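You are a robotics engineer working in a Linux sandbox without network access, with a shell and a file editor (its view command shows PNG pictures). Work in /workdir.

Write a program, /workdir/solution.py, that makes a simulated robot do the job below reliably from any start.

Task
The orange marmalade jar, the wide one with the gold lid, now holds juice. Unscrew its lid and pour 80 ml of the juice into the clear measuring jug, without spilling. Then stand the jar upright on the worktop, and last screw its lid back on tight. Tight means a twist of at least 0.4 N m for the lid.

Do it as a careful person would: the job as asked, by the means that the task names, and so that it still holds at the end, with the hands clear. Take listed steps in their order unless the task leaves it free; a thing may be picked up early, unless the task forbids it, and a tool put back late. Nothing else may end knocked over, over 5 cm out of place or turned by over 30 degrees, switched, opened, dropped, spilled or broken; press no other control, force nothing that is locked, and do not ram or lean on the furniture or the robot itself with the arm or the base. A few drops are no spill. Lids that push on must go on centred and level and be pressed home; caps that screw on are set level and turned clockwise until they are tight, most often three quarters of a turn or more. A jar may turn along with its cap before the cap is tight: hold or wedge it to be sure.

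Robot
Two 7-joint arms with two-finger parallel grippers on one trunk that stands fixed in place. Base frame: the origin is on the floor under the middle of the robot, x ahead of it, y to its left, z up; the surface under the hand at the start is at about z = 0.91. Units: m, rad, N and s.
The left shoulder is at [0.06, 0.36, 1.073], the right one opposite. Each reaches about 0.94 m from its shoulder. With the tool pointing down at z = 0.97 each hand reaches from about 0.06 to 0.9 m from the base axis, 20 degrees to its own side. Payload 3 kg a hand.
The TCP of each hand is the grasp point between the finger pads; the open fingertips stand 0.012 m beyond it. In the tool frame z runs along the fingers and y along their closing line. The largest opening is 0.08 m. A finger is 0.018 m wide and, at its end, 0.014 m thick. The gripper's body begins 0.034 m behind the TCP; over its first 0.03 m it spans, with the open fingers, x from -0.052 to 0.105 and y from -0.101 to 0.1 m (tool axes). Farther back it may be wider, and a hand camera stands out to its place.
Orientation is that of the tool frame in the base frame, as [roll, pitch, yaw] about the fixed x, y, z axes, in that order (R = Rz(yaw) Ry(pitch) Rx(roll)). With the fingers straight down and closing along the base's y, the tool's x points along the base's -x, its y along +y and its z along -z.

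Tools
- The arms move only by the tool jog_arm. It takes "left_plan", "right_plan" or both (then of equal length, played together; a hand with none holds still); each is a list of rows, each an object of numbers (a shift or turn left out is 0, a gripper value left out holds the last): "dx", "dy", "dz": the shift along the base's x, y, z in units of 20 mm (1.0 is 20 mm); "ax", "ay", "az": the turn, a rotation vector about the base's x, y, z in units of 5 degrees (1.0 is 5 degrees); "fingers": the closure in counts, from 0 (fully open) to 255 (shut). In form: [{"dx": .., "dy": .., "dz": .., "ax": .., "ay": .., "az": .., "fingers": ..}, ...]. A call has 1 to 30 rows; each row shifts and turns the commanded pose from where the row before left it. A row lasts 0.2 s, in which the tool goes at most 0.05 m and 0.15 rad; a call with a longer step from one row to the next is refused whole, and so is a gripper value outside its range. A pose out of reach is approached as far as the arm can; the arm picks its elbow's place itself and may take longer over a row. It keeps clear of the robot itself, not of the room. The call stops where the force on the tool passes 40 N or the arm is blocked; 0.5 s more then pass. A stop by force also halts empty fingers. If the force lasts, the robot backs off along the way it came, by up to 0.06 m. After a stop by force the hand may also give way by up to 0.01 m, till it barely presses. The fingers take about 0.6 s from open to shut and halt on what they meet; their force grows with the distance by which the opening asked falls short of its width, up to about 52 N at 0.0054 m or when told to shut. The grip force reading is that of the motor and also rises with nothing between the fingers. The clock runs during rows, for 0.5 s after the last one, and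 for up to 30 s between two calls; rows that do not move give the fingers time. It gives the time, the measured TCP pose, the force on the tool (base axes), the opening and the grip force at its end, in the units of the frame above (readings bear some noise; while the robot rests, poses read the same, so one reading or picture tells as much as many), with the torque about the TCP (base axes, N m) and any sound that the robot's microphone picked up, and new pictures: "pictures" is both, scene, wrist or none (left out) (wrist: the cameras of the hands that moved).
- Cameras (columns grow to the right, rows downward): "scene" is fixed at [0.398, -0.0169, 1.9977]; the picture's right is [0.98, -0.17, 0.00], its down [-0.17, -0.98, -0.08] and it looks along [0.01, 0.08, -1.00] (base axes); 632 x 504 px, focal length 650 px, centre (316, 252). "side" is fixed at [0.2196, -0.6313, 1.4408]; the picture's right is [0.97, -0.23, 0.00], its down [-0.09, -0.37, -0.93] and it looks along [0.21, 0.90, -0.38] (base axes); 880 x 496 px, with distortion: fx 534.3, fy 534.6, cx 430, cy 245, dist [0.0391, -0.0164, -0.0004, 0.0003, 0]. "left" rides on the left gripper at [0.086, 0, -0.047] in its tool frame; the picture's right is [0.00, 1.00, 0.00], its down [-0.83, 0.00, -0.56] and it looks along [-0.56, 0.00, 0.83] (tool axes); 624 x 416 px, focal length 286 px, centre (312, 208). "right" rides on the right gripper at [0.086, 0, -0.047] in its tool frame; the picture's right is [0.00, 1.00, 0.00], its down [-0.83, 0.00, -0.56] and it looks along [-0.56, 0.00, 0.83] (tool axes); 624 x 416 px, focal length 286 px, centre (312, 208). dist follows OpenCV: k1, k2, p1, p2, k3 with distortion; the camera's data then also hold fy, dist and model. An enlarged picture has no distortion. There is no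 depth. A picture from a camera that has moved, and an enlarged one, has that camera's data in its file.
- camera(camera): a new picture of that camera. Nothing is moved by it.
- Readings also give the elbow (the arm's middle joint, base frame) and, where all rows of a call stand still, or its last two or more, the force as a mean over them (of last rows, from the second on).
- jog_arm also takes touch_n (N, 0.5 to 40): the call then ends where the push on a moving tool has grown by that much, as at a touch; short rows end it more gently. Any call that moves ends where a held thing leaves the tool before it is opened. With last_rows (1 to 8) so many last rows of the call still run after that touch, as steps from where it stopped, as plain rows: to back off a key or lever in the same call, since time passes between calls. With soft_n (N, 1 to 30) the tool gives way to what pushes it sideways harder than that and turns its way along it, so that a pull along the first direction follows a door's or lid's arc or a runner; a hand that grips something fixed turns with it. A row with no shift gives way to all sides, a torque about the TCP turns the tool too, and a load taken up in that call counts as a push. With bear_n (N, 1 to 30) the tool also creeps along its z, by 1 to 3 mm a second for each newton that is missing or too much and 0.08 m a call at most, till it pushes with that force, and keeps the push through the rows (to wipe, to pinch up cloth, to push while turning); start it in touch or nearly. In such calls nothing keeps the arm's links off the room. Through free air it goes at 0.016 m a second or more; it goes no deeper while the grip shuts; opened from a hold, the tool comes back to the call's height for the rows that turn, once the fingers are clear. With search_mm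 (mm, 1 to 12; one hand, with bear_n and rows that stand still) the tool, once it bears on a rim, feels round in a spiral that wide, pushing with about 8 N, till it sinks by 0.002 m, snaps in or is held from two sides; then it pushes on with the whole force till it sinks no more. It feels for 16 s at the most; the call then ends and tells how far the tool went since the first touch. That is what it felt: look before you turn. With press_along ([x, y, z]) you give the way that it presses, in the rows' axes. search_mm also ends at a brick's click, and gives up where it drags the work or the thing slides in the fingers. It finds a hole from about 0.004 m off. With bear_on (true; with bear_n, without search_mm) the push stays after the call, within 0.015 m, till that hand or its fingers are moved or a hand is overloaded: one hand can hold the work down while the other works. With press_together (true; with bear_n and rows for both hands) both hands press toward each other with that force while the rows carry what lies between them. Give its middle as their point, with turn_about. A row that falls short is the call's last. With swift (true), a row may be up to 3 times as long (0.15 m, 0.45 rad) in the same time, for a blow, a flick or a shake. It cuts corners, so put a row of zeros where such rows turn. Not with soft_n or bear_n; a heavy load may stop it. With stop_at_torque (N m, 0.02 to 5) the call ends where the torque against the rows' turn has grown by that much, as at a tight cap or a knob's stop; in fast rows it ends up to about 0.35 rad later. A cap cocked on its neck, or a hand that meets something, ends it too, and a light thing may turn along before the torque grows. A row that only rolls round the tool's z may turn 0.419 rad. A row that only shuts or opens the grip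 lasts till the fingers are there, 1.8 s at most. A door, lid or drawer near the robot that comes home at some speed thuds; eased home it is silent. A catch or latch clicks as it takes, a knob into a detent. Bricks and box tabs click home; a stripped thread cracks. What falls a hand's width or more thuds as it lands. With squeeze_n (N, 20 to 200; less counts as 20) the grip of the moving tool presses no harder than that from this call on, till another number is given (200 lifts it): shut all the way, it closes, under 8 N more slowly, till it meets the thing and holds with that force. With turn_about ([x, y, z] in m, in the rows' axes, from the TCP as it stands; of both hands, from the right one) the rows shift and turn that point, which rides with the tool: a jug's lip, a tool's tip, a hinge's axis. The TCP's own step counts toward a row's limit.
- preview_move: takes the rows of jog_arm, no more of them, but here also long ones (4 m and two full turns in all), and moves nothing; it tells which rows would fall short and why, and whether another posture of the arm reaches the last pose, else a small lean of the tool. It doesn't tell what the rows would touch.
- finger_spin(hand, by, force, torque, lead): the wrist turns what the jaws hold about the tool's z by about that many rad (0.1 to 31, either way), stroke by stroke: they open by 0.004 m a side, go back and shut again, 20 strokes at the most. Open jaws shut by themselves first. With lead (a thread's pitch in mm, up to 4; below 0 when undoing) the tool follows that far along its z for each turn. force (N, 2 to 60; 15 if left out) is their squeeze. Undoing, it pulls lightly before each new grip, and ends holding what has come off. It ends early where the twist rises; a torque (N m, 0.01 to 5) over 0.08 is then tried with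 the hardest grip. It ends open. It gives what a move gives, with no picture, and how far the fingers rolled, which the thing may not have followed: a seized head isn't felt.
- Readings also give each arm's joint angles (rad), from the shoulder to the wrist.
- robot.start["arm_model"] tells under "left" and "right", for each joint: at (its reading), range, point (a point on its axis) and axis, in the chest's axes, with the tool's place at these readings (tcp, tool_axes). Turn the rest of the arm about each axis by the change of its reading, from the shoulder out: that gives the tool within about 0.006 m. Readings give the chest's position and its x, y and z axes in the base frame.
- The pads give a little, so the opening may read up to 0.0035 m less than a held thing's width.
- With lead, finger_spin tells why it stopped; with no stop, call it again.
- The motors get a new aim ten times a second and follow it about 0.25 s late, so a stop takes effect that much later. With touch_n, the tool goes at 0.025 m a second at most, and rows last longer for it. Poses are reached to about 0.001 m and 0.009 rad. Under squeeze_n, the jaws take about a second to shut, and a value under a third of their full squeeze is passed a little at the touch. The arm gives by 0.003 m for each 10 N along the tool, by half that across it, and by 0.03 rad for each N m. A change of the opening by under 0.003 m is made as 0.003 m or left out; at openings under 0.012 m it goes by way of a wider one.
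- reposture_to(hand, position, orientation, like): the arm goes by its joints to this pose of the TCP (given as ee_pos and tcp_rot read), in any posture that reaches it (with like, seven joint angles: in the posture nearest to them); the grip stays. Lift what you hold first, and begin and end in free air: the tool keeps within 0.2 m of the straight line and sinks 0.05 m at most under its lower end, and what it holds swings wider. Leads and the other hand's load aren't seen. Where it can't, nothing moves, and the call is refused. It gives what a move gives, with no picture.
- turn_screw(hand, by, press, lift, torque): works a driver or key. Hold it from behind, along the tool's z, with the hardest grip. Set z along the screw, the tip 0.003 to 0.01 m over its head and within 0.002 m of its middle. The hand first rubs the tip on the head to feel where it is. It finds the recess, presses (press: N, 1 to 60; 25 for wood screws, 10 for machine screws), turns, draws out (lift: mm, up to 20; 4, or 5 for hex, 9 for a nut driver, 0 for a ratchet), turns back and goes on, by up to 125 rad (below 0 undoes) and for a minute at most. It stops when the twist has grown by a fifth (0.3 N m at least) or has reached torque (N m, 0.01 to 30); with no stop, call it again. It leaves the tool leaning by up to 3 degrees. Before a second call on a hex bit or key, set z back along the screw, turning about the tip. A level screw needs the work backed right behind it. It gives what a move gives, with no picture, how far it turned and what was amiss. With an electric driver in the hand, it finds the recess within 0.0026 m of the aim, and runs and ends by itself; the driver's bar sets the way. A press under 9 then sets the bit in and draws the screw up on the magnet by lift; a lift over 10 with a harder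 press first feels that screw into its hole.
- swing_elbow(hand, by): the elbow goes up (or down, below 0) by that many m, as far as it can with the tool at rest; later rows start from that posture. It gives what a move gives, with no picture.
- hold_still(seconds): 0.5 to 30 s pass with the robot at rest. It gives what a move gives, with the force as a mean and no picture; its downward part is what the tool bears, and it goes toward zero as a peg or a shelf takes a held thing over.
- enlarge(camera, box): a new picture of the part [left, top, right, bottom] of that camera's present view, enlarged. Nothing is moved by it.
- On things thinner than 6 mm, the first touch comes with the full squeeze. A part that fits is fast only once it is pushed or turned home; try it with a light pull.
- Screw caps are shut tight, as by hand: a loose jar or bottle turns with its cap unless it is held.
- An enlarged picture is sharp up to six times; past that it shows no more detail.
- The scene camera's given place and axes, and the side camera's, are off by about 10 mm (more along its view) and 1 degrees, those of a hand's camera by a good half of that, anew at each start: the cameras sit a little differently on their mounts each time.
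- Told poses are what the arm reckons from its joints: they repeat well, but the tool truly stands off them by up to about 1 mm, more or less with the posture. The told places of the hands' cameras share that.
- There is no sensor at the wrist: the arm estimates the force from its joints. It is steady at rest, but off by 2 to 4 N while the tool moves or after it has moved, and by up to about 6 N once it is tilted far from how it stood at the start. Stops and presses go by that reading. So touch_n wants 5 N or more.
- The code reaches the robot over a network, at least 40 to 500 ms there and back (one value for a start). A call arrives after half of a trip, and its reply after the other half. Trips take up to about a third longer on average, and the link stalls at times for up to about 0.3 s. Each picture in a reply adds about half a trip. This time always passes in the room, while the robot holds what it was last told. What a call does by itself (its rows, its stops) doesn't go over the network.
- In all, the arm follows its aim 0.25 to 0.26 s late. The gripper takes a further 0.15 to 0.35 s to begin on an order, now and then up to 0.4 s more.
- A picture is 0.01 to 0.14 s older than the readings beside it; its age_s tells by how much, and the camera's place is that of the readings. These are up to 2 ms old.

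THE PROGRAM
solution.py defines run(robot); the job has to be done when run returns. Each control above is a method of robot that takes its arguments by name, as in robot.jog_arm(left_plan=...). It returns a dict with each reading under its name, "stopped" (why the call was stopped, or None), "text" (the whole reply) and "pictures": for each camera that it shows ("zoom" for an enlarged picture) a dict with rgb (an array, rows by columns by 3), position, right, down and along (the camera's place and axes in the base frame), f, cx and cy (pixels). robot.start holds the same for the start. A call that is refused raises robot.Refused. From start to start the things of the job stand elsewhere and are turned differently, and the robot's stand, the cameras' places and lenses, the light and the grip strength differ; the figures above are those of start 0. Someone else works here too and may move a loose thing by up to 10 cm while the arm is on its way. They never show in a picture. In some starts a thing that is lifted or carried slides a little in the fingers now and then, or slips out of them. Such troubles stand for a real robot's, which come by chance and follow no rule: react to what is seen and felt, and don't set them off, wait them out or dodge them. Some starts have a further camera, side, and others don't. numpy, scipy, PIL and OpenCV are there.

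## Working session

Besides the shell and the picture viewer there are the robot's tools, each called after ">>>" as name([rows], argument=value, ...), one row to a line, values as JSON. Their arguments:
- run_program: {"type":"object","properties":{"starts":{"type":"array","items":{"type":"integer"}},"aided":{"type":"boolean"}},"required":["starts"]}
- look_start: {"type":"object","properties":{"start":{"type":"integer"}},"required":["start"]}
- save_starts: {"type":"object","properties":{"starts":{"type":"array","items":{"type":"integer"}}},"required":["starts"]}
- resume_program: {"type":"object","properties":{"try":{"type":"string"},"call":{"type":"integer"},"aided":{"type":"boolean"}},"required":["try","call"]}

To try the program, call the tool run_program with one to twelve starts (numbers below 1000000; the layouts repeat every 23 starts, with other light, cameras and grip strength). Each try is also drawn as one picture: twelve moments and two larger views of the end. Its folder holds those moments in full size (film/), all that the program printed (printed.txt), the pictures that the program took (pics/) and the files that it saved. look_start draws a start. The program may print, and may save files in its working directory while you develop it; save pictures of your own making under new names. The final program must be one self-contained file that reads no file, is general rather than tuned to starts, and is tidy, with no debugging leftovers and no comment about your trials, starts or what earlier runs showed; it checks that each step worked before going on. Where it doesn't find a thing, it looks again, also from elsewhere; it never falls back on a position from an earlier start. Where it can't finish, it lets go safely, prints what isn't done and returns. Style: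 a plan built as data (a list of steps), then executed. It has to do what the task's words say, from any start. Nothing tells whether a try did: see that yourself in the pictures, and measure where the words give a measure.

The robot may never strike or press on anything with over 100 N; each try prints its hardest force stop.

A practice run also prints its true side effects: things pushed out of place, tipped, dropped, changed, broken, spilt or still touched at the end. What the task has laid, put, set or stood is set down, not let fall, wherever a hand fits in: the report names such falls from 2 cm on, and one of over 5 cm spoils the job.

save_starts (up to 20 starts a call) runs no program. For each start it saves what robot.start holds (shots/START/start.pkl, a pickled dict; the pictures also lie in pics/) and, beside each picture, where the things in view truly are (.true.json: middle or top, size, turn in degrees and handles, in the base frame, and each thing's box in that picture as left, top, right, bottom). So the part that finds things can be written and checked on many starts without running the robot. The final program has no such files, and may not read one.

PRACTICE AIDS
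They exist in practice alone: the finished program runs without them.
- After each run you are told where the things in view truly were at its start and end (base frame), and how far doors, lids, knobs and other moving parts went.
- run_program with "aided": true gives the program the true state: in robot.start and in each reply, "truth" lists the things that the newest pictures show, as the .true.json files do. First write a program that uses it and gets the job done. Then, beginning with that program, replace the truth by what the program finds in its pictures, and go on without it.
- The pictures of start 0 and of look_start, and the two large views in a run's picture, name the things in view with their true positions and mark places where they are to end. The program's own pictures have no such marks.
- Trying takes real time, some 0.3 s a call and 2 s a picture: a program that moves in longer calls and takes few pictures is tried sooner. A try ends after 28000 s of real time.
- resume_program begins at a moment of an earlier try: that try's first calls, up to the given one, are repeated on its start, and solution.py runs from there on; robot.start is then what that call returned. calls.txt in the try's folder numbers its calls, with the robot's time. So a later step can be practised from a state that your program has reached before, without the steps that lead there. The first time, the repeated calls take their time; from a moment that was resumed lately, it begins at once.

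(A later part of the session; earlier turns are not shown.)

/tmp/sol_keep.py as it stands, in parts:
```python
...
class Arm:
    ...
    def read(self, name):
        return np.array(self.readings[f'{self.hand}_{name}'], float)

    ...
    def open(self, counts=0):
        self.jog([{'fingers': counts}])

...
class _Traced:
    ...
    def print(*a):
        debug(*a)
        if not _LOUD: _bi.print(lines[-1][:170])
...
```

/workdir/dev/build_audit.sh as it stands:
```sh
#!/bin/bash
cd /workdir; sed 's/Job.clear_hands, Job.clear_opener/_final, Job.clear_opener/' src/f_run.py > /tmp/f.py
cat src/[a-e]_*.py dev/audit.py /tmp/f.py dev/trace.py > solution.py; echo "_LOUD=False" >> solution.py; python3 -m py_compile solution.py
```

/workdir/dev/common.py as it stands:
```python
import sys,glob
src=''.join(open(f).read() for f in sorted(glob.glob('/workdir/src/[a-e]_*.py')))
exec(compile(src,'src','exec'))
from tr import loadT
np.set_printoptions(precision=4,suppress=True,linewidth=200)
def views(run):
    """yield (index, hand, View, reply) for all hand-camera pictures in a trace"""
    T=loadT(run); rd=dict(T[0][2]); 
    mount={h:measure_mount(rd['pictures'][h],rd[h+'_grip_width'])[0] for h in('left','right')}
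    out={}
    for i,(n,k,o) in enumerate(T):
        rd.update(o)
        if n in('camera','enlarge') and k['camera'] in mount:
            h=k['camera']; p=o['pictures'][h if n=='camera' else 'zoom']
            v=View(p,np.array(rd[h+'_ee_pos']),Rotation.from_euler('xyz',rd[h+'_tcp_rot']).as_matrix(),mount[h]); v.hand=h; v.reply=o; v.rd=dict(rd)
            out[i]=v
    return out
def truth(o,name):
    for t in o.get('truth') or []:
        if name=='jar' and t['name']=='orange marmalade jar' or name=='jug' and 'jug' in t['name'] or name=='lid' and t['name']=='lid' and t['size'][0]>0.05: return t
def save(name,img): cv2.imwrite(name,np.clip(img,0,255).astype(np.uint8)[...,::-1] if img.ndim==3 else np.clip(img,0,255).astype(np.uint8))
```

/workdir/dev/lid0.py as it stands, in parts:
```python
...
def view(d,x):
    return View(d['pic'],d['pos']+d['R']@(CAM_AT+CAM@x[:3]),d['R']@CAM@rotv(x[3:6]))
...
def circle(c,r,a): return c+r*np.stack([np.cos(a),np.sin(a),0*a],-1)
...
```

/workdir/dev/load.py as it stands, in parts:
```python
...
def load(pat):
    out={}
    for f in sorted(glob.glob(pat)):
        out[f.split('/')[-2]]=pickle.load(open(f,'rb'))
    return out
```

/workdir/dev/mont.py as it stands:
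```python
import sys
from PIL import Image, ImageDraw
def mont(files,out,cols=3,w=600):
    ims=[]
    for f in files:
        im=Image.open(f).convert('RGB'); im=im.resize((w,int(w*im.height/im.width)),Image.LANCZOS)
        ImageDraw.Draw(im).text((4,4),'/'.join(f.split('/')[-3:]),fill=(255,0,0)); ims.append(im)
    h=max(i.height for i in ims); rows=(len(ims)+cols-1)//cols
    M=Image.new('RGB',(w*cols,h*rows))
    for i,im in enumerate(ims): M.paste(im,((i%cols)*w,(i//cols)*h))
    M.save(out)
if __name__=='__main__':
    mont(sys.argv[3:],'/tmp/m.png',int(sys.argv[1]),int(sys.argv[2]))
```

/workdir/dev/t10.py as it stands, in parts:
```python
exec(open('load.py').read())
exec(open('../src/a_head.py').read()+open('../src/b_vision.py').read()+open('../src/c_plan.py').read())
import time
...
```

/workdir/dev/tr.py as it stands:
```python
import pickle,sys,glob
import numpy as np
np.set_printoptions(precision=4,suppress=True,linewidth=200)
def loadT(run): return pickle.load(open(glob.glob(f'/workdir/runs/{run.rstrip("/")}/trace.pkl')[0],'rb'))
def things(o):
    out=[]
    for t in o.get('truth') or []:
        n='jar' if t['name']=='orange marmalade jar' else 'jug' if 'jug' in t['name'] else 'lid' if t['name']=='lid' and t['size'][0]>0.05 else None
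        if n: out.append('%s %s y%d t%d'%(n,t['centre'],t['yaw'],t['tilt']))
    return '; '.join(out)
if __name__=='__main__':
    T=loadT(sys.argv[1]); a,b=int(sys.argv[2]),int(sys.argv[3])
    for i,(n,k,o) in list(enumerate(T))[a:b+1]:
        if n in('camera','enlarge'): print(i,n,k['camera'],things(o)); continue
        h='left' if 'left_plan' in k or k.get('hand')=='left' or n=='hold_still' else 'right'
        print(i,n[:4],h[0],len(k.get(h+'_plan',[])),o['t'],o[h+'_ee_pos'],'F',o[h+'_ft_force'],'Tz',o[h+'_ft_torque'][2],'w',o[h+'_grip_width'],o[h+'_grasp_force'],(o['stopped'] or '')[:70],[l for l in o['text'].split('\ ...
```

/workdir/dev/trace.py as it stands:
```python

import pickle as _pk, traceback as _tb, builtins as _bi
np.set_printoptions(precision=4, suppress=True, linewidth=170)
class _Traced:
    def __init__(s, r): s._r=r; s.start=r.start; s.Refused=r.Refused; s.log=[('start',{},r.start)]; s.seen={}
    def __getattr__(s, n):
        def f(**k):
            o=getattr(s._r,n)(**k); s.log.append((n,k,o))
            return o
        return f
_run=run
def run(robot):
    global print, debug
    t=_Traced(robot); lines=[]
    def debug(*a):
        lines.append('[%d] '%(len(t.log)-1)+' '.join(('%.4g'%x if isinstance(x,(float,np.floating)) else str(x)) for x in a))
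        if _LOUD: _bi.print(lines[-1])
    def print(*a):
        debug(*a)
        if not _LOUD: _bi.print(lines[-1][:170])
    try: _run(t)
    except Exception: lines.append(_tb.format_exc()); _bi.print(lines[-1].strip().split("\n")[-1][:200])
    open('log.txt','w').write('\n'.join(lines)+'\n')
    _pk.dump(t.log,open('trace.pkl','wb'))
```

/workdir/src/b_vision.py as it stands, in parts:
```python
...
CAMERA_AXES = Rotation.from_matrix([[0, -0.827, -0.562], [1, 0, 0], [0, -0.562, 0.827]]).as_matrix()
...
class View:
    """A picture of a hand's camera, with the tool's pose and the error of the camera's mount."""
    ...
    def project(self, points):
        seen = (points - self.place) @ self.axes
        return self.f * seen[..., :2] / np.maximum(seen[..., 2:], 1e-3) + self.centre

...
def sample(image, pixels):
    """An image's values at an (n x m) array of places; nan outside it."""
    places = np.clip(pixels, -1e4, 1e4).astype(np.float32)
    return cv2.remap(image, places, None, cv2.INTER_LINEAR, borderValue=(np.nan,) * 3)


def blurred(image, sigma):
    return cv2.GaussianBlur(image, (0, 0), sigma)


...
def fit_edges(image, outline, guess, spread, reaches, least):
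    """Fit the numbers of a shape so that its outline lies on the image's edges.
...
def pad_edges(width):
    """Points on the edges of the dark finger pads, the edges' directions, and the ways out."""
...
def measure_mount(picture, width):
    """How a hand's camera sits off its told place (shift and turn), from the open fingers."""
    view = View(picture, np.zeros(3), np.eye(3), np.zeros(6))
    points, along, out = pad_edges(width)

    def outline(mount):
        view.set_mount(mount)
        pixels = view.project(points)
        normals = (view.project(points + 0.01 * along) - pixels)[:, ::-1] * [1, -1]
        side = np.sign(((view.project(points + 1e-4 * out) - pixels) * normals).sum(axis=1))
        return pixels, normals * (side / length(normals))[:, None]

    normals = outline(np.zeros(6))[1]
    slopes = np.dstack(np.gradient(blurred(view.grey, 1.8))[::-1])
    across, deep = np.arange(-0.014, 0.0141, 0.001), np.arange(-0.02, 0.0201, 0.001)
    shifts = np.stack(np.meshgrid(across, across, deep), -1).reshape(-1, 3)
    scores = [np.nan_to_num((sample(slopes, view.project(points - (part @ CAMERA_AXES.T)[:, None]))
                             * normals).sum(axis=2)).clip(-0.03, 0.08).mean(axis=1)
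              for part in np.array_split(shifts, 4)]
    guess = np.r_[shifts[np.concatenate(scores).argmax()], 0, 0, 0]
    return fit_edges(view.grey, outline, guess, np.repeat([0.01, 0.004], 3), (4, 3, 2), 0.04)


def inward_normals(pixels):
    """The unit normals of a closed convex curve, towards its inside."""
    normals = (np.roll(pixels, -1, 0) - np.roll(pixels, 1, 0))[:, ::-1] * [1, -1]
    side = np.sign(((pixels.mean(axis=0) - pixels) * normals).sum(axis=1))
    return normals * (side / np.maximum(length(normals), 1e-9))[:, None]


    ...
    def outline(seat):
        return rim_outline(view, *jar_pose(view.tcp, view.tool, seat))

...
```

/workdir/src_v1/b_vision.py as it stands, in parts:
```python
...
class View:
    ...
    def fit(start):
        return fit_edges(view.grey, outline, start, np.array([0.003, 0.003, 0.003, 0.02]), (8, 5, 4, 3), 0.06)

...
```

```bash
cd /workdir; python3 - <<'E'
p='src/b_vision.py'; s=open(p).read()
def rep(a,b):
    global s
    assert s.count(a)==1,a
    s=s.replace(a,b)
rep("across, deep = np.arange(-0.014, 0.0141, 0.001), np.arange(-0.02, 0.0201, 0.001)","across, deep = np.arange(-0.016, 0.0161, 0.001), np.arange(-0.028, 0.0281, 0.001)")
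rep("for part in np.array_split(shifts, 4)]","for part in np.array_split(shifts, 6)]")
rep('''    return fit_edges(view.grey, outline, guess, np.repeat([0.01, 0.004], 3), (4, 3, 2), 0.04)
''','''    mount, share = fit_edges(view.grey, outline, guess, np.repeat([0.01, 0.004], 3), (4, 3, 2), 0.04)
    in_picture = np.isfinite(sample(view.grey, outline(mount)[0][None] + [0, 3])).mean()
    return mount, share / max(in_picture, 0.3)
''')
rep('''    """How a hand's camera sits off its told place (shift and turn), from the open fingers."""
''','''    """How a hand's camera sits off its told place (shift and turn), from the open fingers.

    With it comes the share of the pads' edges, of those within the picture, that fit.
    """
''')
open(p,'w').write(s)
E
cd dev; cat > t51.py <<'E'
from common import *
import pickle,os,time
from multiprocessing import Pool
def one(n):
    rd=pickle.load(open(f'/workdir/shots/{n}/start.pkl','rb')); o=[]
    for h in('left','right'):
        t=time.process_time(); m,sh=measure_mount(rd['pictures'][h],rd[h+'_grip_width']); o.append((n,h,m,sh,time.process_time()-t))
    return o
if __name__=='__main__':
    R=sum(Pool(2).map(one,sorted(map(int,os.listdir('/workdir/shots')))),[]); pickle.dump(R,open('/tmp/M.pkl','wb'))
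    M=np.array([r[2] for r in R])*1000; print(len(R),M.mean(0),M.std(0),M.min(0),M.max(0),np.mean([r[4] for r in R]))
    f=lambda r:print(r[0],r[1],np.round(1000*r[2],1),round(r[3],2))
    print('share'); [f(r) for r in sorted(R,key=lambda r:r[3])[:8]]
    for j in range(3):
        S=sorted(R,key=lambda r:r[2][j]); print('axis',j); [f(r) for r in S[:4]+S[-4:]]
E
python3 t51.py
```

```text
240 [ 0.3476 -0.984   1.416  -0.9198  0.066  -0.2309] [3.4605 3.7207 7.0093 0.4952 2.3411 4.2518] [ -8.2552 -17.5352 -27.0035  -2.0788  -8.3805 -15.6078] [14.8916 14.5876 18.8038  0.4142  5.925  11.549 ] 0.3287115364541666
share
42 right [14.9 14.6 11.5  0.  -0.5 -1.4] 0.3
1072 right [ 11.6 -17.5 -27.   -0.   -0.2  -0.9] 0.32
22 right [-0.4 -5.7 -7.5 -0.5  3.4  5.1] 0.7
1069 left [  7.4   3.3 -10.7  -0.3   3.6   7.8] 0.71
1012 left [-3.4  1.8 11.  -1.3  1.8  4. ] 0.72
1061 left [ 0.6  1.5  2.7 -0.1 -5.4 -9.5] 0.72
1065 right [ 1.2  3.3  5.9 -0.9 -0.6 -3.1] 0.72
1017 right [-1.8  3.5  0.2  0.3  0.7  1.4] 0.74
axis 0
38 left [-8.3  1.4 -7.3 -0.1  0.6  1.2] 0.79
1016 left [-8.1 -3.6 -1.7 -1.1  1.3  2.9] 1.0
10 left [-7.6 -1.3 -0.6 -0.9 -0.9 -1.1] 1.0
23 right [-7.6 -6.1 -6.3 -0.8  0.6 -0.2] 0.89
27 right [ 8.4  0.3 -0.8 -0.8  2.8  3.7] 0.95
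1062 right [10.1 -1.9  2.3 -1.2 -0.1 -2.2] 1.0
1072 right [ 11.6 -17.5 -27.   -0.   -0.2  -0.9] 0.32
42 right [14.9 14.6 11.5  0.  -0.5 -1.4] 0.3
axis 1
1072 right [ 11.6 -17.5 -27.   -0.   -0.2  -0.9] 0.32
1 left [  1.1 -10.7   3.6   0.4  -1.1  -0.5] 1.06
1027 right [ 8.2 -8.8 -3.4 -1.3  2.1  2.2] 0.95
12 left [ 3.5 -8.7 -1.  -0.9  2.2  1. ] 1.0
1008 left [-0.2  6.5 -0.1 -0.5  1.2  2.4] 0.92
1044 left [-2.6  7.2 -6.1 -1.1  0.9  1.9] 0.85
1002 left [ 3.   7.3 -1.7 -0.9 -0.2 -0.3] 0.82
42 right [14.9 14.6 11.5  0.  -0.5 -1.4] 0.3
axis 2
1072 right [ 11.6 -17.5 -27.   -0.   -0.2  -0.9] 0.32
1070 right [ -1.7   2.  -12.2  -1.1   0.2  -0.2] 0.92
1037 left [ -2.4  -2.5 -11.9  -0.4   4.1   9.4] 0.89
1009 left [  1.4  -0.1 -11.9  -1.    0.2  -0.4] 0.94
1059 right [-1.4 -2.8 17.3  0.1 -0.3  1.6] 1.0
1056 left [ 0.6  0.  17.5  0.4 -1.2 -2.2] 1.05
1043 right [-5.8 -7.5 17.9  0.   1.6  3. ] 1.0
1051 right [-0.   4.2 18.8 -1.2 -3.  -5. ] 0.86
```

```bash
cd /workdir/dev; cat > t52.py <<'E'
from common import *
import pickle,sys
fs=[]
for a in sys.argv[1:]:
    n,h=a.split(':'); rd=pickle.load(open(f'/workdir/shots/{n}/start.pkl','rb'))
    p=rd['pictures'][h]; m,sh=measure_mount(p,rd[h+'_grip_width']); print(a,m,sh,file=sys.stderr)
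    v=View(p,np.zeros(3),np.eye(3),m); im=cv2.resize(p['rgb'],None,fx=2,fy=2,interpolation=cv2.INTER_CUBIC)
    for q in v.project(pad_edges(rd[h+'_grip_width'])[0]): cv2.circle(im,tuple(np.round(2*q+.5).astype(int)),2,(0,255,0),-1)
    save(f'/tmp/c{n}{h}.png',im[440:]); fs.append(f'/tmp/c{n}{h}.png')
print(*fs)
E
python3 mont.py 1 1000 $(python3 t52.py 1072:right 42:right 1043:right 1056:left)
```

```text
1072:right [ 0.0116 -0.0175 -0.027  -0.     -0.0002 -0.0009] 0.325
42:right [ 0.0149  0.0146  0.0115  0.     -0.0005 -0.0014] 0.3
1043:right [-0.0058 -0.0075  0.0179  0.      0.0016  0.003 ] 1.0
1056:left [ 0.0006  0.      0.0175  0.0004 -0.0012 -0.0022] 1.0526315789473684
```

View /tmp/m.png

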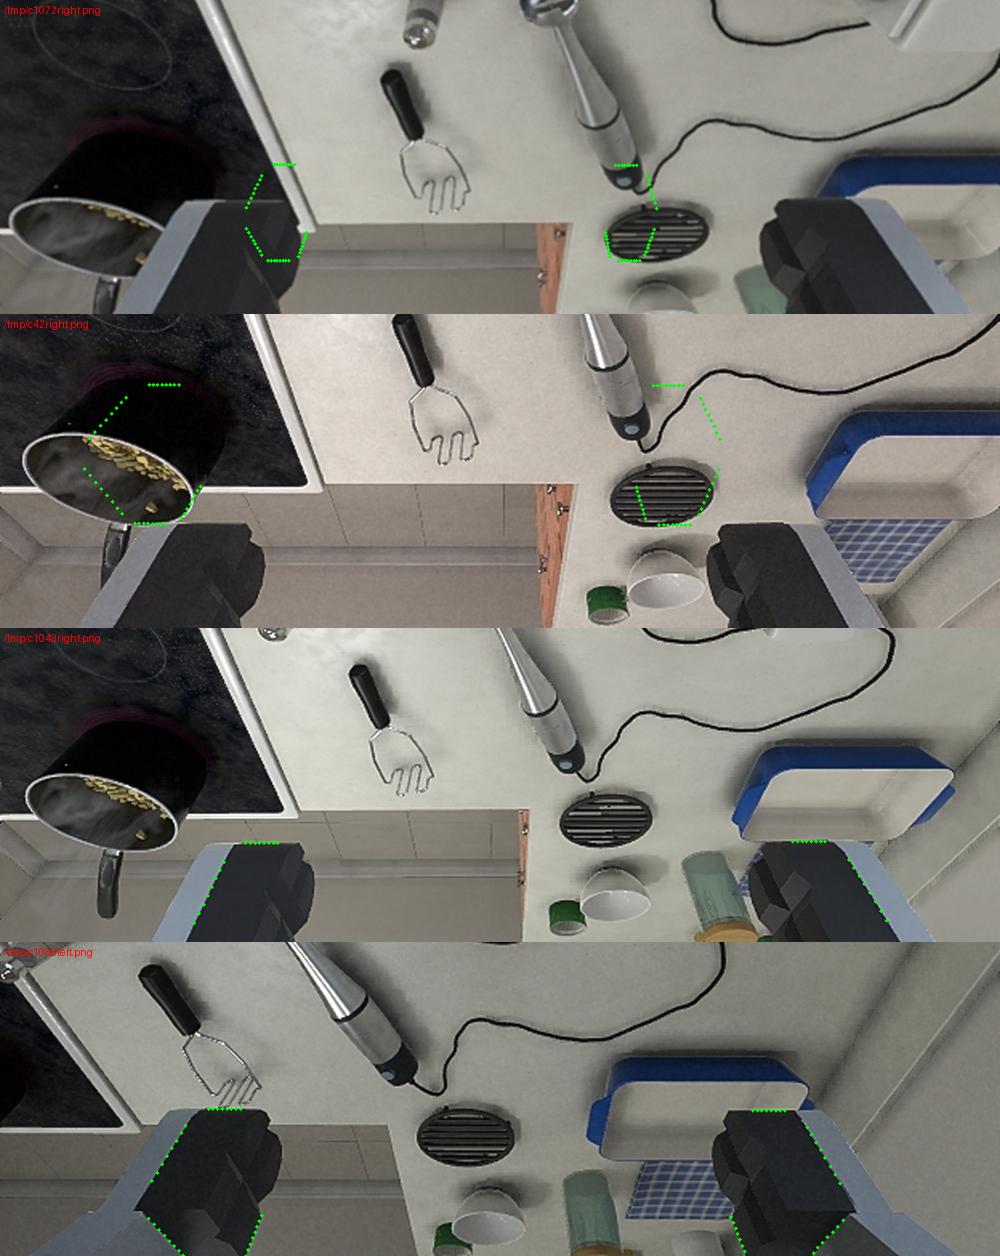

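```bash
cd /workdir; python3 - <<'E'
p='src/b_vision.py'; s=open(p).read()
a=s.index("    normals = outline(np.zeros(6))[1]\n"); b=s.index("def inward_normals")
s=s[:a]+'''    def mean_in_picture(values):
        return np.nansum(values, axis=1) / np.isfinite(values).sum(axis=1).clip(0.4 * len(points))

    normals = outline(np.zeros(6))[1]
    slopes = np.dstack(np.gradient(blurred(view.grey, 1.8))[::-1])
    across, deep = np.arange(-0.015, 0.0151, 0.001), np.arange(-0.028, 0.0281, 0.001)
    shifts = np.stack(np.meshgrid(across, across, deep), -1).reshape(-1, 3)
    scores = [mean_in_picture((sample(slopes, view.project(points - (part @ CAMERA_AXES.T)[:, None]))
                               * normals).sum(axis=2).clip(-0.03, 0.08)) for part in np.array_split(shifts, 6)]
    guess = np.r_[shifts[np.concatenate(scores).argmax()], 0, 0, 0]
    mount, share = fit_edges(view.grey, outline, guess, np.repeat([0.01, 0.004], 3), (4, 3, 2), 0.04)
    return mount, share / np.isfinite(sample(view.grey, outline(mount)[0][None])).mean().clip(0.4)


'''+s[b:]
open(p,'w').write(s)
E
cd dev; cp /tmp/M.pkl /tmp/M0.pkl; python3 t51.py; python3 - <<'E'
import pickle,numpy as np
A,B=(pickle.load(open(f'/tmp/{x}.pkl','rb')) for x in('M0','M'))
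for a,b in zip(A,B):
    if abs(a[2]-b[2])[:3].max()>0.0004: print(a[:2],np.round(1000*a[2],1),round(a[3],2),np.round(1000*b[2],1),round(b[3],2))
E
```

```text
240 [ 0.2252 -1.0099  1.6552 -0.9186  0.0764 -0.2056] [3.2715 3.4371 6.9632 0.4987 2.3439 4.2594] [ -8.2552 -10.6909 -12.1927  -2.0788  -8.3805 -15.6078] [10.0777  7.2914 22.5744  0.4142  5.925  11.549 ] 0.23217983793750002
share
22 right [-0.4 -5.7 -7.5 -0.5  3.4  5.1] 0.7
1069 left [  7.4   3.3 -10.7  -0.3   3.6   7.8] 0.71
1012 left [-3.4  1.8 11.  -1.3  1.8  4. ] 0.72
1061 left [ 0.6  1.5  2.7 -0.1 -5.4 -9.5] 0.72
1065 right [ 1.2  3.3  5.9 -0.9 -0.6 -3.1] 0.72
1017 right [-1.8  3.5  0.2  0.3  0.7  1.4] 0.74
1034 right [ 3.1 -1.6  7.5 -0.8 -2.4 -5.1] 0.74
26 right [ 1.3  3.4 -5.4 -0.2 -0.8 -2.9] 0.75
axis 0
38 left [-8.3  1.4 -7.3 -0.1  0.6  1.2] 0.79
1016 left [-8.1 -3.6 -1.7 -1.1  1.3  2.9] 1.0
10 left [-7.6 -1.3 -0.6 -0.9 -0.9 -1.1] 1.0
23 right [-7.6 -6.1 -6.3 -0.8  0.6 -0.2] 0.89
1078 right [ 8.2 -0.9  3.3 -1.1 -0.5 -1.1] 0.98
1034 left [ 8.3  0.6 -4.7 -0.4 -1.  -0.9] 0.91
27 right [ 8.4  0.3 -0.8 -0.8  2.8  3.7] 0.95
1062 right [10.1 -1.9  2.3 -1.2 -0.1 -2.2] 1.0
axis 1
1 left [  1.  -10.7   3.6   0.4  -1.1  -0.6] 1.0
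1027 right [ 8.2 -8.8 -3.4 -1.3  2.1  2.2] 0.95
12 left [ 3.5 -8.7 -1.  -0.9  2.2  1. ] 1.0
20 left [-2.4 -8.2 -7.7 -1.1 -0.2 -0.6] 0.95
1003 right [-2.8  6.4  5.7 -1.  -0.6  0.6] 0.9
1008 left [-0.2  6.5 -0.1 -0.5  1.2  2.4] 0.92
1044 left [-2.6  7.2 -6.1 -1.1  0.9  1.9] 0.85
1002 left [ 3.   7.3 -1.7 -0.9 -0.2 -0.3] 0.82
axis 2
1070 right [ -1.7   2.  -12.2  -1.1   0.2  -0.2] 0.92
1037 left [ -2.4  -2.5 -11.9  -0.4   4.1   9.4] 0.89
1009 left [  1.4  -0.1 -11.9  -1.    0.2  -0.4] 0.94
1053 left [  1.5  -5.1 -11.6  -0.6   0.1  -0.4] 0.94
1043 right [-5.8 -7.5 17.9  0.   1.6  3. ] 1.0
1051 right [-0.   4.2 18.8 -1.2 -3.  -5. ] 0.86
42 right [ 2.5 -5.9 19.3  0.2  0.   0.1] 1.0
1072 right [-5.4 -3.2 22.6  0.2  1.9  3.9] 0.97
(42, 'right') [14.9 14.6 11.5  0.  -0.5 -1.4] 0.3 [ 2.5 -5.9 19.3  0.2  0.   0.1] 1.0
(1072, 'right') [ 11.6 -17.5 -27.   -0.   -0.2  -0.9] 0.32 [-5.4 -3.2 22.6  0.2  1.9  3.9] 0.97
```

```bash
cd /workdir; dev/build_audit.sh
```

```text
(no output)
```

>>> run_program(starts=[42,1072,1043,1051,1056,1037,1009,1002,1044,1016,1034,1062])

```text
start 42: the program ran to its end; ended at 678 s after 330 calls; force stops 1, the hardest at 44 N; side effects: none; picture: runs/038_start42/film.png
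truly, at the start (base frame, m): orange marmalade jar middle [0.278, -0.133, 0.961], turned 68.0 degrees; measuring jug middle [0.393, 0.102, 0.982], turned -137.0 degrees; main worktop top [0.69, -0.014, 0.91], turned 90.0 degrees; lid middle [0.496, -0.48, 1.004], turned 110.0 degrees; blender plug middle [0.58, 0.047, 0.978], turned 0.0 degrees; spice jar middle [0.496, -0.48, 0.96], turned 110.0 degrees
truly, at the end (base frame, m): orange marmalade jar middle [0.31, -0.134, 0.961], turned 76.0 degrees; measuring jug middle [0.393, 0.102, 0.982], turned -137.0 degrees; main worktop top [0.69, -0.014, 0.91], turned 90.0 degrees; lid middle [0.31, -0.134, 1.011], turned -127.0 degrees; lid middle [0.496, -0.48, 1.004], turned 110.0 degrees; spice jar middle [0.496, -0.48, 0.96], turned 110.0 degrees; blender plug middle [0.58, 0.047, 0.978], turned 0.0 degrees; salt shaker middle [0.581, -0.55, 0.954], turned 90.0 degrees
truly, parts that move: dial turns from 0 (shut) to 355 (open) degrees: 0 at the start, 0 to 0 on the way, 0 at the end; blender rotor turns from 0 (shut) to 360 (open) degrees: 0 at the start, 0 to 0 on the way, 0 at the end
[17] Could not make room round the jar: the right hand did not get to [ 0.278 -0.133  1.038] (stopped in row 3 (right hand): the held thing left the tool; the commanded p
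[98] Could not pour 80 ml into the jug: the left hand did not get to [ 0.298 -0.12   1.136] (stopped in row 6 (left hand): the held thing left the tool; the commanded pos
[127] Could not pour 80 ml into the jug: the jug is not under the jar.
[137] Could not pour 80 ml into the jug: the jug is not under the jar.
[147] Could not pour 80 ml into the jug: the jug is not under the jar.
[221] Could not pour 80 ml into the jug: the juice does not run.
[290] Could not screw the lid on tight: the right hand did not get to [ 0.31  -0.124  1.02 ] (stopped in row 16 (right hand): the force on the tool passed its limit at 44
[297] Could not screw the lid on tight: the right arm would meet the other one.
[304] Could not screw the lid on tight: the right arm would meet the other one.
[311] Could not screw the lid on tight: the right arm would meet the other one.
[317] Could not screw the lid on tight: the right arm would meet the other one.
[324] Could not screw the lid on tight: the right arm would meet the other one.
[324] Giving up: the right arm would meet the other one. Not done: screw the lid on tight; take the hands away

start 1072: the program ran to its end; ended at 380 s after 194 calls; force stops 0; side effects: none; picture: runs/038_start1072/film.png
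truly, at the start (base frame, m): orange marmalade jar middle [0.39, -0.144, 0.961], turned -5.0 degrees; measuring jug middle [0.513, 0.113, 0.982], turned 25.0 degrees; main worktop top [0.79, -0.014, 0.91], turned 90.0 degrees; lid middle [0.665, -0.312, 1.004], turned 110.0 degrees; lid middle [0.39, -0.144, 1.009], turned -5.0 degrees; spice jar middle [0.665, -0.312, 0.96], turned 110.0 degrees; blender rotor middle [0.743, -0.246, 0.942], turned to 0.0 degrees (shut 0.0, open 360.0); salt shaker middle [0.75, -0.382, 0.954], turned 90.0 degrees; blender plug middle [0.68, 0.047, 0.978], turned 0.0 degrees
truly, at the end (base frame, m): orange marmalade jar middle [0.424, -0.152, 0.961], turned 3.0 degrees; measuring jug middle [0.513, 0.113, 0.982], turned 25.0 degrees; main worktop top [0.79, -0.014, 0.91], turned 90.0 degrees; lid middle [0.424, -0.152, 1.009], turned 84.0 degrees; blender plug middle [0.68, 0.047, 0.978], turned 0.0 degrees
truly, parts that move: blender rotor turns from 0 (shut) to 360 (open) degrees: 0 at the start, 0 to 0 on the way, 0 at the end; dial turns from 0 (shut) to 355 (open) degrees: 0 at the start, 0 to 0 on the way, 0 at the end
[194] Done: 81 ml poured, and the jar is shut.

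start 1043: the program ran to its end; ended at 459 s after 196 calls; force stops 0; side effects: none; picture: runs/038_start1043/film.png
truly, at the start (base frame, m): orange marmalade jar middle [0.55, -0.035, 0.961], turned 154.0 degrees; measuring jug middle [0.315, 0.3, 0.982], turned -39.0 degrees; main worktop top [0.69, 0.136, 0.91], turned 90.0 degrees; blender plug middle [0.58, 0.197, 0.978], turned 0.0 degrees; lid middle [0.55, -0.035, 1.009], turned 154.0 degrees
truly, at the end (base frame, m): orange marmalade jar middle [0.476, -0.035, 0.961], turned 154.0 degrees; measuring jug middle [0.315, 0.3, 0.982], turned -39.0 degrees; main worktop top [0.69, 0.136, 0.91], turned 90.0 degrees; lid middle [0.476, -0.035, 1.01], turned -116.0 degrees; blender plug middle [0.58, 0.197, 0.978], turned 0.0 degrees
truly, parts that move: blender rotor turns from 0 (shut) to 360 (open) degrees: 0 at the start, 0 to 0 on the way, 0 at the end; blender button slides from 0 (shut) to 3 (open) mm: -0 at the start, -0 to -0 on the way, -0 at the end; dial turns from 0 (shut) to 355 (open) degrees: 0 at the start, 0 to 0 on the way, 0 at the end; front right burner knob turns from 0 (shut) to 245 (open) degrees: 230 at the start, 230 to 230 on the way, 230 at the end
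[196] Done: 82 ml poured, and the jar is shut.

start 1051: the program ran to its end; ended at 366 s after 187 calls; force stops 0; side effects: none; picture: runs/038_start1051/film.png
truly, at the start (base frame, m): orange marmalade jar middle [0.384, -0.036, 0.961], turned 2.0 degrees; measuring jug middle [0.49, 0.178, 0.982], turned -180.0 degrees; main worktop top [0.74, 0.186, 0.91], turned 90.0 degrees; lid middle [0.615, -0.218, 1.004], turned 110.0 degrees; lid middle [0.384, -0.036, 1.009], turned 2.0 degrees; blender plug middle [0.63, 0.247, 0.978], turned 0.0 degrees; spice jar middle [0.615, -0.218, 0.96], turned 110.0 degrees
truly, at the end (base frame, m): orange marmalade jar middle [0.384, -0.035, 0.961], turned 6.0 degrees; measuring jug middle [0.49, 0.178, 0.982], turned -180.0 degrees; main worktop top [0.74, 0.186, 0.91], turned 90.0 degrees; lid middle [0.384, -0.035, 1.009], turned 79.0 degrees; blender plug middle [0.63, 0.247, 0.978], turned 0.0 degrees
truly, parts that move: front right burner knob turns from 0 (shut) to 245 (open) degrees: 230 at the start, 230 to 230 on the way, 230 at the end; blender rotor turns from 0 (shut) to 360 (open) degrees: 0 at the start, 0 to 0 on the way, 0 at the end
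[187] Done: 78 ml poured, and the jar is shut.

start 1056: the program ran to its end; ended at 434 s after 229 calls; force stops 0; side effects: none; picture: runs/038_start1056/film.png
truly, at the start (base frame, m): orange marmalade jar middle [0.282, -0.005, 0.961], turned 108.0 degrees; measuring jug middle [0.52, -0.053, 0.982], turned 97.0 degrees; main worktop top [0.69, 0.136, 0.91], turned 90.0 degrees; lid middle [0.633, -0.33, 1.004], turned 110.0 degrees; spice jar middle [0.633, -0.33, 0.96], turned 110.0 degrees; blender rotor middle [0.643, -0.096, 0.942], turned to 0.0 degrees (shut 0.0, open 360.0); blender plug middle [0.58, 0.197, 0.978], turned 0.0 degrees; salt shaker middle [0.718, -0.4, 0.954], turned 90.0 degrees; lid middle [0.282, -0.005, 1.009], turned 108.0 degrees
truly, at the end (base frame, m): orange marmalade jar middle [0.301, 0.001, 0.961], turned 99.0 degrees; measuring jug middle [0.52, -0.053, 0.982], turned 97.0 degrees; main worktop top [0.69, 0.136, 0.91], turned 90.0 degrees; spice jar middle [0.633, -0.33, 0.96], turned 110.0 degrees; lid middle [0.301, 0.001, 1.009], turned -174.0 degrees; blender rotor middle [0.643, -0.096, 0.942], turned to 0.0 degrees (shut 0.0, open 360.0); salt shaker middle [0.718, -0.4, 0.954], turned 90.0 degrees
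truly, parts that move: blender rotor turns from 0 (shut) to 360 (open) degrees: 0 at the start, 0 to 0 on the way, 0 at the end; front right burner knob turns from 0 (shut) to 245 (open) degrees: 230 at the start, 230 to 230 on the way, 230 at the end; back right burner knob turns from 0 (shut) to 245 (open) degrees: 0 at the start, 0 to 0 on the way, 0 at the end
[17] Could not make room round the jar: the right hand did not get to [ 0.282 -0.005  1.039] (stopped in row 3 (right hand): the held thing left the tool; the commanded p
[229] Done: 79 ml poured, and the jar is shut.

start 1037: the program ran to its end; ended at 386 s after 201 calls; force stops 0; side effects: none; picture: runs/038_start1037/film.png
truly, at the start (base frame, m): orange marmalade jar middle [0.29, 0.24, 0.961], turned 48.0 degrees; measuring jug middle [0.427, 0.424, 0.982], turned 83.0 degrees; main worktop top [0.69, 0.186, 0.91], turned 90.0 degrees; lid middle [0.565, -0.161, 1.004], turned 110.0 degrees; blender plug middle [0.58, 0.247, 0.978], turned 0.0 degrees; blender rotor middle [0.643, -0.046, 0.942], turned to 0.0 degrees (shut 0.0, open 360.0); lid middle [0.29, 0.24, 1.009], turned 48.0 degrees; spice jar middle [0.565, -0.161, 0.96], turned 110.0 degrees; dial middle [0.57, 0.63, 0.958], turned to 0.0 degrees (shut 0.0, open 355.0)
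truly, at the end (base frame, m): orange marmalade jar middle [0.3, 0.032, 0.961], turned 48.0 degrees; measuring jug middle [0.427, 0.424, 0.982], turned 83.0 degrees; main worktop top [0.69, 0.186, 0.91], turned 90.0 degrees; lid middle [0.3, 0.032, 1.01], turned 140.0 degrees; blender plug middle [0.58, 0.247, 0.978], turned 0.0 degrees
truly, parts that move: blender rotor turns from 0 (shut) to 360 (open) degrees: 0 at the start, 0 to 0 on the way, 0 at the end; dial turns from 0 (shut) to 355 (open) degrees: 0 at the start, 0 to 0 on the way, 0 at the end; front right burner knob turns from 0 (shut) to 245 (open) degrees: 230 at the start, 230 to 230 on the way, 230 at the end
[201] Done: 78 ml poured, and the jar is shut.

start 1009: the program ran to its end; ended at 388 s after 201 calls; force stops 0; side effects: none; picture: runs/038_start1009/film.png
truly, at the start (base frame, m): orange marmalade jar middle [0.28, 0.031, 0.961], turned -65.0 degrees; measuring jug middle [0.403, 0.379, 0.982], turned 15.0 degrees; main worktop top [0.69, 0.186, 0.91], turned 90.0 degrees; lid middle [0.28, 0.031, 1.009], turned -65.0 degrees; blender plug middle [0.58, 0.247, 0.978], turned 0.0 degrees
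truly, at the end (base frame, m): orange marmalade jar middle [0.303, 0.03, 0.961], turned -69.0 degrees; measuring jug middle [0.403, 0.379, 0.982], turned 15.0 degrees; main worktop top [0.69, 0.186, 0.91], turned 90.0 degrees; lid middle [0.303, 0.03, 1.009], turned 22.0 degrees; blender plug middle [0.58, 0.247, 0.978], turned 0.0 degrees; blender rotor middle [0.643, -0.046, 0.942], turned to 0.0 degrees (shut 0.0, open 360.0)
truly, parts that move: blender rotor turns from 0 (shut) to 360 (open) degrees: 0 at the start, 0 to 0 on the way, 0 at the end; front right burner knob turns from 0 (shut) to 245 (open) degrees: 230 at the start, 230 to 230 on the way, 230 at the end; dial turns from 0 (shut) to 355 (open) degrees: 0 at the start, 0 to 0 on the way, 0 at the end
[201] Done: 80 ml poured, and the jar is shut.

start 1002: the program ran to its end; ended at 458 s after 204 calls; force stops 0; side effects: none; picture: runs/038_start1002/film.png
truly, at the start (base frame, m): orange marmalade jar middle [0.274, -0.198, 0.961], turned 119.0 degrees; measuring jug middle [0.36, 0.351, 0.982], turned 85.0 degrees; main worktop top [0.69, 0.186, 0.91], turned 90.0 degrees; blender plug middle [0.58, 0.247, 0.978], turned 0.0 degrees; lid middle [0.663, -0.28, 1.004], turned 110.0 degrees; lid middle [0.274, -0.198, 1.009], turned 119.0 degrees; spice jar middle [0.663, -0.28, 0.96], turned 110.0 degrees; salt shaker middle [0.748, -0.35, 0.954], turned 90.0 degrees; blender rotor middle [0.643, -0.046, 0.942], turned to 0.0 degrees (shut 0.0, open 360.0); front right burner knob middle [0.567, -0.515, 0.926], turned to 230.0 degrees (shut 0.0, open 245.0)
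truly, at the end (base frame, m): orange marmalade jar middle [0.303, -0.121, 0.961], turned 122.0 degrees; measuring jug middle [0.36, 0.351, 0.982], turned 85.0 degrees; main worktop top [0.69, 0.186, 0.91], turned 90.0 degrees; lid middle [0.303, -0.121, 1.009], turned -150.0 degrees; blender plug middle [0.58, 0.247, 0.978], turned 0.0 degrees
truly, parts that move: blender rotor turns from 0 (shut) to 360 (open) degrees: 0 at the start, 0 to 0 on the way, 0 at the end; front right burner knob turns from 0 (shut) to 245 (open) degrees: 230 at the start, 230 to 230 on the way, 230 at the end; back right burner knob turns from 0 (shut) to 245 (open) degrees: 0 at the start, 0 to 0 on the way, 0 at the end; dial turns from 0 (shut) to 355 (open) degrees: 0 at the start, 0 to 0 on the way, 0 at the end
[204] Done: 81 ml poured, and the jar is shut.

start 1044: the program ran to its end; ended at 413 s after 193 calls; force stops 0; side effects: none; picture: runs/038_start1044/film.png
truly, at the start (base frame, m): orange marmalade jar middle [0.349, -0.02, 0.961], turned 155.0 degrees; measuring jug middle [0.388, 0.538, 0.982], turned 64.0 degrees; main worktop top [0.69, 0.186, 0.91], turned 90.0 degrees; lid middle [0.565, -0.119, 1.004], turned 110.0 degrees; lid middle [0.349, -0.02, 1.009], turned 155.0 degrees; blender plug middle [0.58, 0.247, 0.978], turned 0.0 degrees; spice jar middle [0.565, -0.119, 0.96], turned 110.0 degrees; dial middle [0.57, 0.63, 0.958], turned to 0.0 degrees (shut 0.0, open 355.0); blender rotor middle [0.643, -0.046, 0.942], turned to 0.0 degrees (shut 0.0, open 360.0); kitchen timer middle [0.57, 0.63, 0.927], turned 30.0 degrees; salt shaker middle [0.65, -0.189, 0.954], turned 90.0 degrees
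truly, at the end (base frame, m): orange marmalade jar middle [0.349, -0.019, 0.961], turned 162.0 degrees; measuring jug middle [0.388, 0.538, 0.982], turned 64.0 degrees; main worktop top [0.69, 0.186, 0.91], turned 90.0 degrees; blender plug middle [0.58, 0.247, 0.978], turned 0.0 degrees; dial middle [0.57, 0.63, 0.958], turned to 0.0 degrees (shut 0.0, open 355.0); lid middle [0.349, -0.019, 1.01], turned -121.0 degrees; kitchen timer middle [0.57, 0.63, 0.927], turned 30.0 degrees
truly, parts that move: dial turns from 0 (shut) to 355 (open) degrees: 0 at the start, 0 to 0 on the way, 0 at the end; blender rotor turns from 0 (shut) to 360 (open) degrees: 0 at the start, 0 to 0 on the way, 0 at the end; front right burner knob turns from 0 (shut) to 245 (open) degrees: 230 at the start, 230 to 230 on the way, 230 at the end; back right burner knob turns from 0 (shut) to 245 (open) degrees: 0 at the start, 0 to 0 on the way, 0 at the end
[193] Done: 78 ml poured, and the jar is shut.

start 1016: the program ran to its end; ended at 448 s after 202 calls; force stops 0; side effects: none; picture: runs/038_start1016/film.png
truly, at the start (base frame, m): orange marmalade jar middle [0.564, -0.121, 0.961], turned 23.0 degrees; measuring jug middle [0.43, 0.148, 0.982], turned -40.0 degrees; main worktop top [0.69, 0.236, 0.91], turned 90.0 degrees; lid middle [0.564, -0.121, 1.009], turned 23.0 degrees; blender plug middle [0.58, 0.297, 0.978], turned 0.0 degrees; lid middle [0.677, -0.23, 1.004], turned 110.0 degrees; spice jar middle [0.677, -0.23, 0.96], turned 110.0 degrees
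truly, at the end (base frame, m): orange marmalade jar middle [0.501, -0.125, 0.961], turned 21.0 degrees; measuring jug middle [0.43, 0.148, 0.982], turned -40.0 degrees; main worktop top [0.69, 0.236, 0.91], turned 90.0 degrees; lid middle [0.501, -0.125, 1.01], turned 114.0 degrees; blender plug middle [0.58, 0.297, 0.978], turned 0.0 degrees
truly, parts that move: blender rotor turns from 0 (shut) to 360 (open) degrees: 0 at the start, 0 to 0 on the way, 0 at the end; front right burner knob turns from 0 (shut) to 245 (open) degrees: 230 at the start, 230 to 230 on the way, 230 at the end; blender button slides from 0 (shut) to 3 (open) mm: -0 at the start, -0 to -0 on the way, -0 at the end; back right burner knob turns from 0 (shut) to 245 (open) degrees: 0 at the start, 0 to 0 on the way, 0 at the end
[202] Done: 77 ml poured, and the jar is shut.

start 1034: the program ran to its end; ended at 403 s after 199 calls; force stops 0; side effects: none; picture: runs/038_start1034/film.png
truly, at the start (base frame, m): orange marmalade jar middle [0.445, -0.192, 0.961], turned -127.0 degrees; measuring jug middle [0.368, 0.044, 0.982], turned 160.0 degrees; main worktop top [0.69, 0.136, 0.91], turned 90.0 degrees; blender plug middle [0.58, 0.197, 0.978], turned 0.0 degrees; lid middle [0.518, -0.33, 1.004], turned 110.0 degrees; lid middle [0.445, -0.192, 1.009], turned -127.0 degrees; spice jar middle [0.518, -0.33, 0.96], turned 110.0 degrees; salt shaker middle [0.603, -0.4, 0.954], turned 90.0 degrees; blender rotor middle [0.643, -0.096, 0.942], turned to 0.0 degrees (shut 0.0, open 360.0)
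truly, at the end (base frame, m): orange marmalade jar middle [0.393, -0.237, 0.961], turned -123.0 degrees; measuring jug middle [0.368, 0.044, 0.982], turned 160.0 degrees; main worktop top [0.69, 0.136, 0.91], turned 90.0 degrees; lid middle [0.393, -0.237, 1.01], turned -57.0 degrees; blender plug middle [0.58, 0.197, 0.978], turned 0.0 degrees
truly, parts that move: blender rotor turns from 0 (shut) to 360 (open) degrees: 0 at the start, 0 to 0 on the way, 0 at the end; front right burner knob turns from 0 (shut) to 245 (open) degrees: 230 at the start, 230 to 230 on the way, 230 at the end; back right burner knob turns from 0 (shut) to 245 (open) degrees: 0 at the start, 0 to 0 on the way, 0 at the end; oven knob turns from 0 (shut) to 245 (open) degrees: 0 at the start, 0 to 0 on the way, 0 at the end
[199] Done: 81 ml poured, and the jar is shut.

start 1062: the program ran to its end; ended at 454 s after 237 calls; force stops 0; side effects: none; picture: runs/038_start1062/film.png
truly, at the start (base frame, m): orange marmalade jar middle [0.564, -0.121, 0.961], turned 23.0 degrees; measuring jug middle [0.43, 0.148, 0.982], turned -40.0 degrees; main worktop top [0.69, 0.236, 0.91], turned 90.0 degrees; lid middle [0.564, -0.121, 1.009], turned 23.0 degrees; blender plug middle [0.58, 0.297, 0.978], turned 0.0 degrees; lid middle [0.677, -0.23, 1.004], turned 110.0 degrees
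truly, at the end (base frame, m): orange marmalade jar middle [0.446, -0.23, 0.961], turned 17.0 degrees; measuring jug middle [0.43, 0.148, 0.982], turned -40.0 degrees; main worktop top [0.69, 0.236, 0.91], turned 90.0 degrees; blender plug middle [0.58, 0.297, 0.978], turned 0.0 degrees; lid middle [0.446, -0.23, 1.009], turned 110.0 degrees
truly, parts that move: blender rotor turns from 0 (shut) to 360 (open) degrees: 0 at the start, 0 to 0 on the way, 0 at the end; front right burner knob turns from 0 (shut) to 245 (open) degrees: 230 at the start, 230 to 230 on the way, 230 at the end; blender button slides from 0 (shut) to 3 (open) mm: -0 at the start, -0 to -0 on the way, -0 at the end; back right burner knob turns from 0 (shut) to 245 (open) degrees: 0 at the start, 0 to 0 on the way, 0 at the end
[84] Could not pour 80 ml into the jug: the left hand did not get to [ 0.448 -0.21   1.136] (stopped in row 8 (left hand): the held thing left the tool; the commanded pos
[237] Done: 82 ml poured, and the jar is shut.
```

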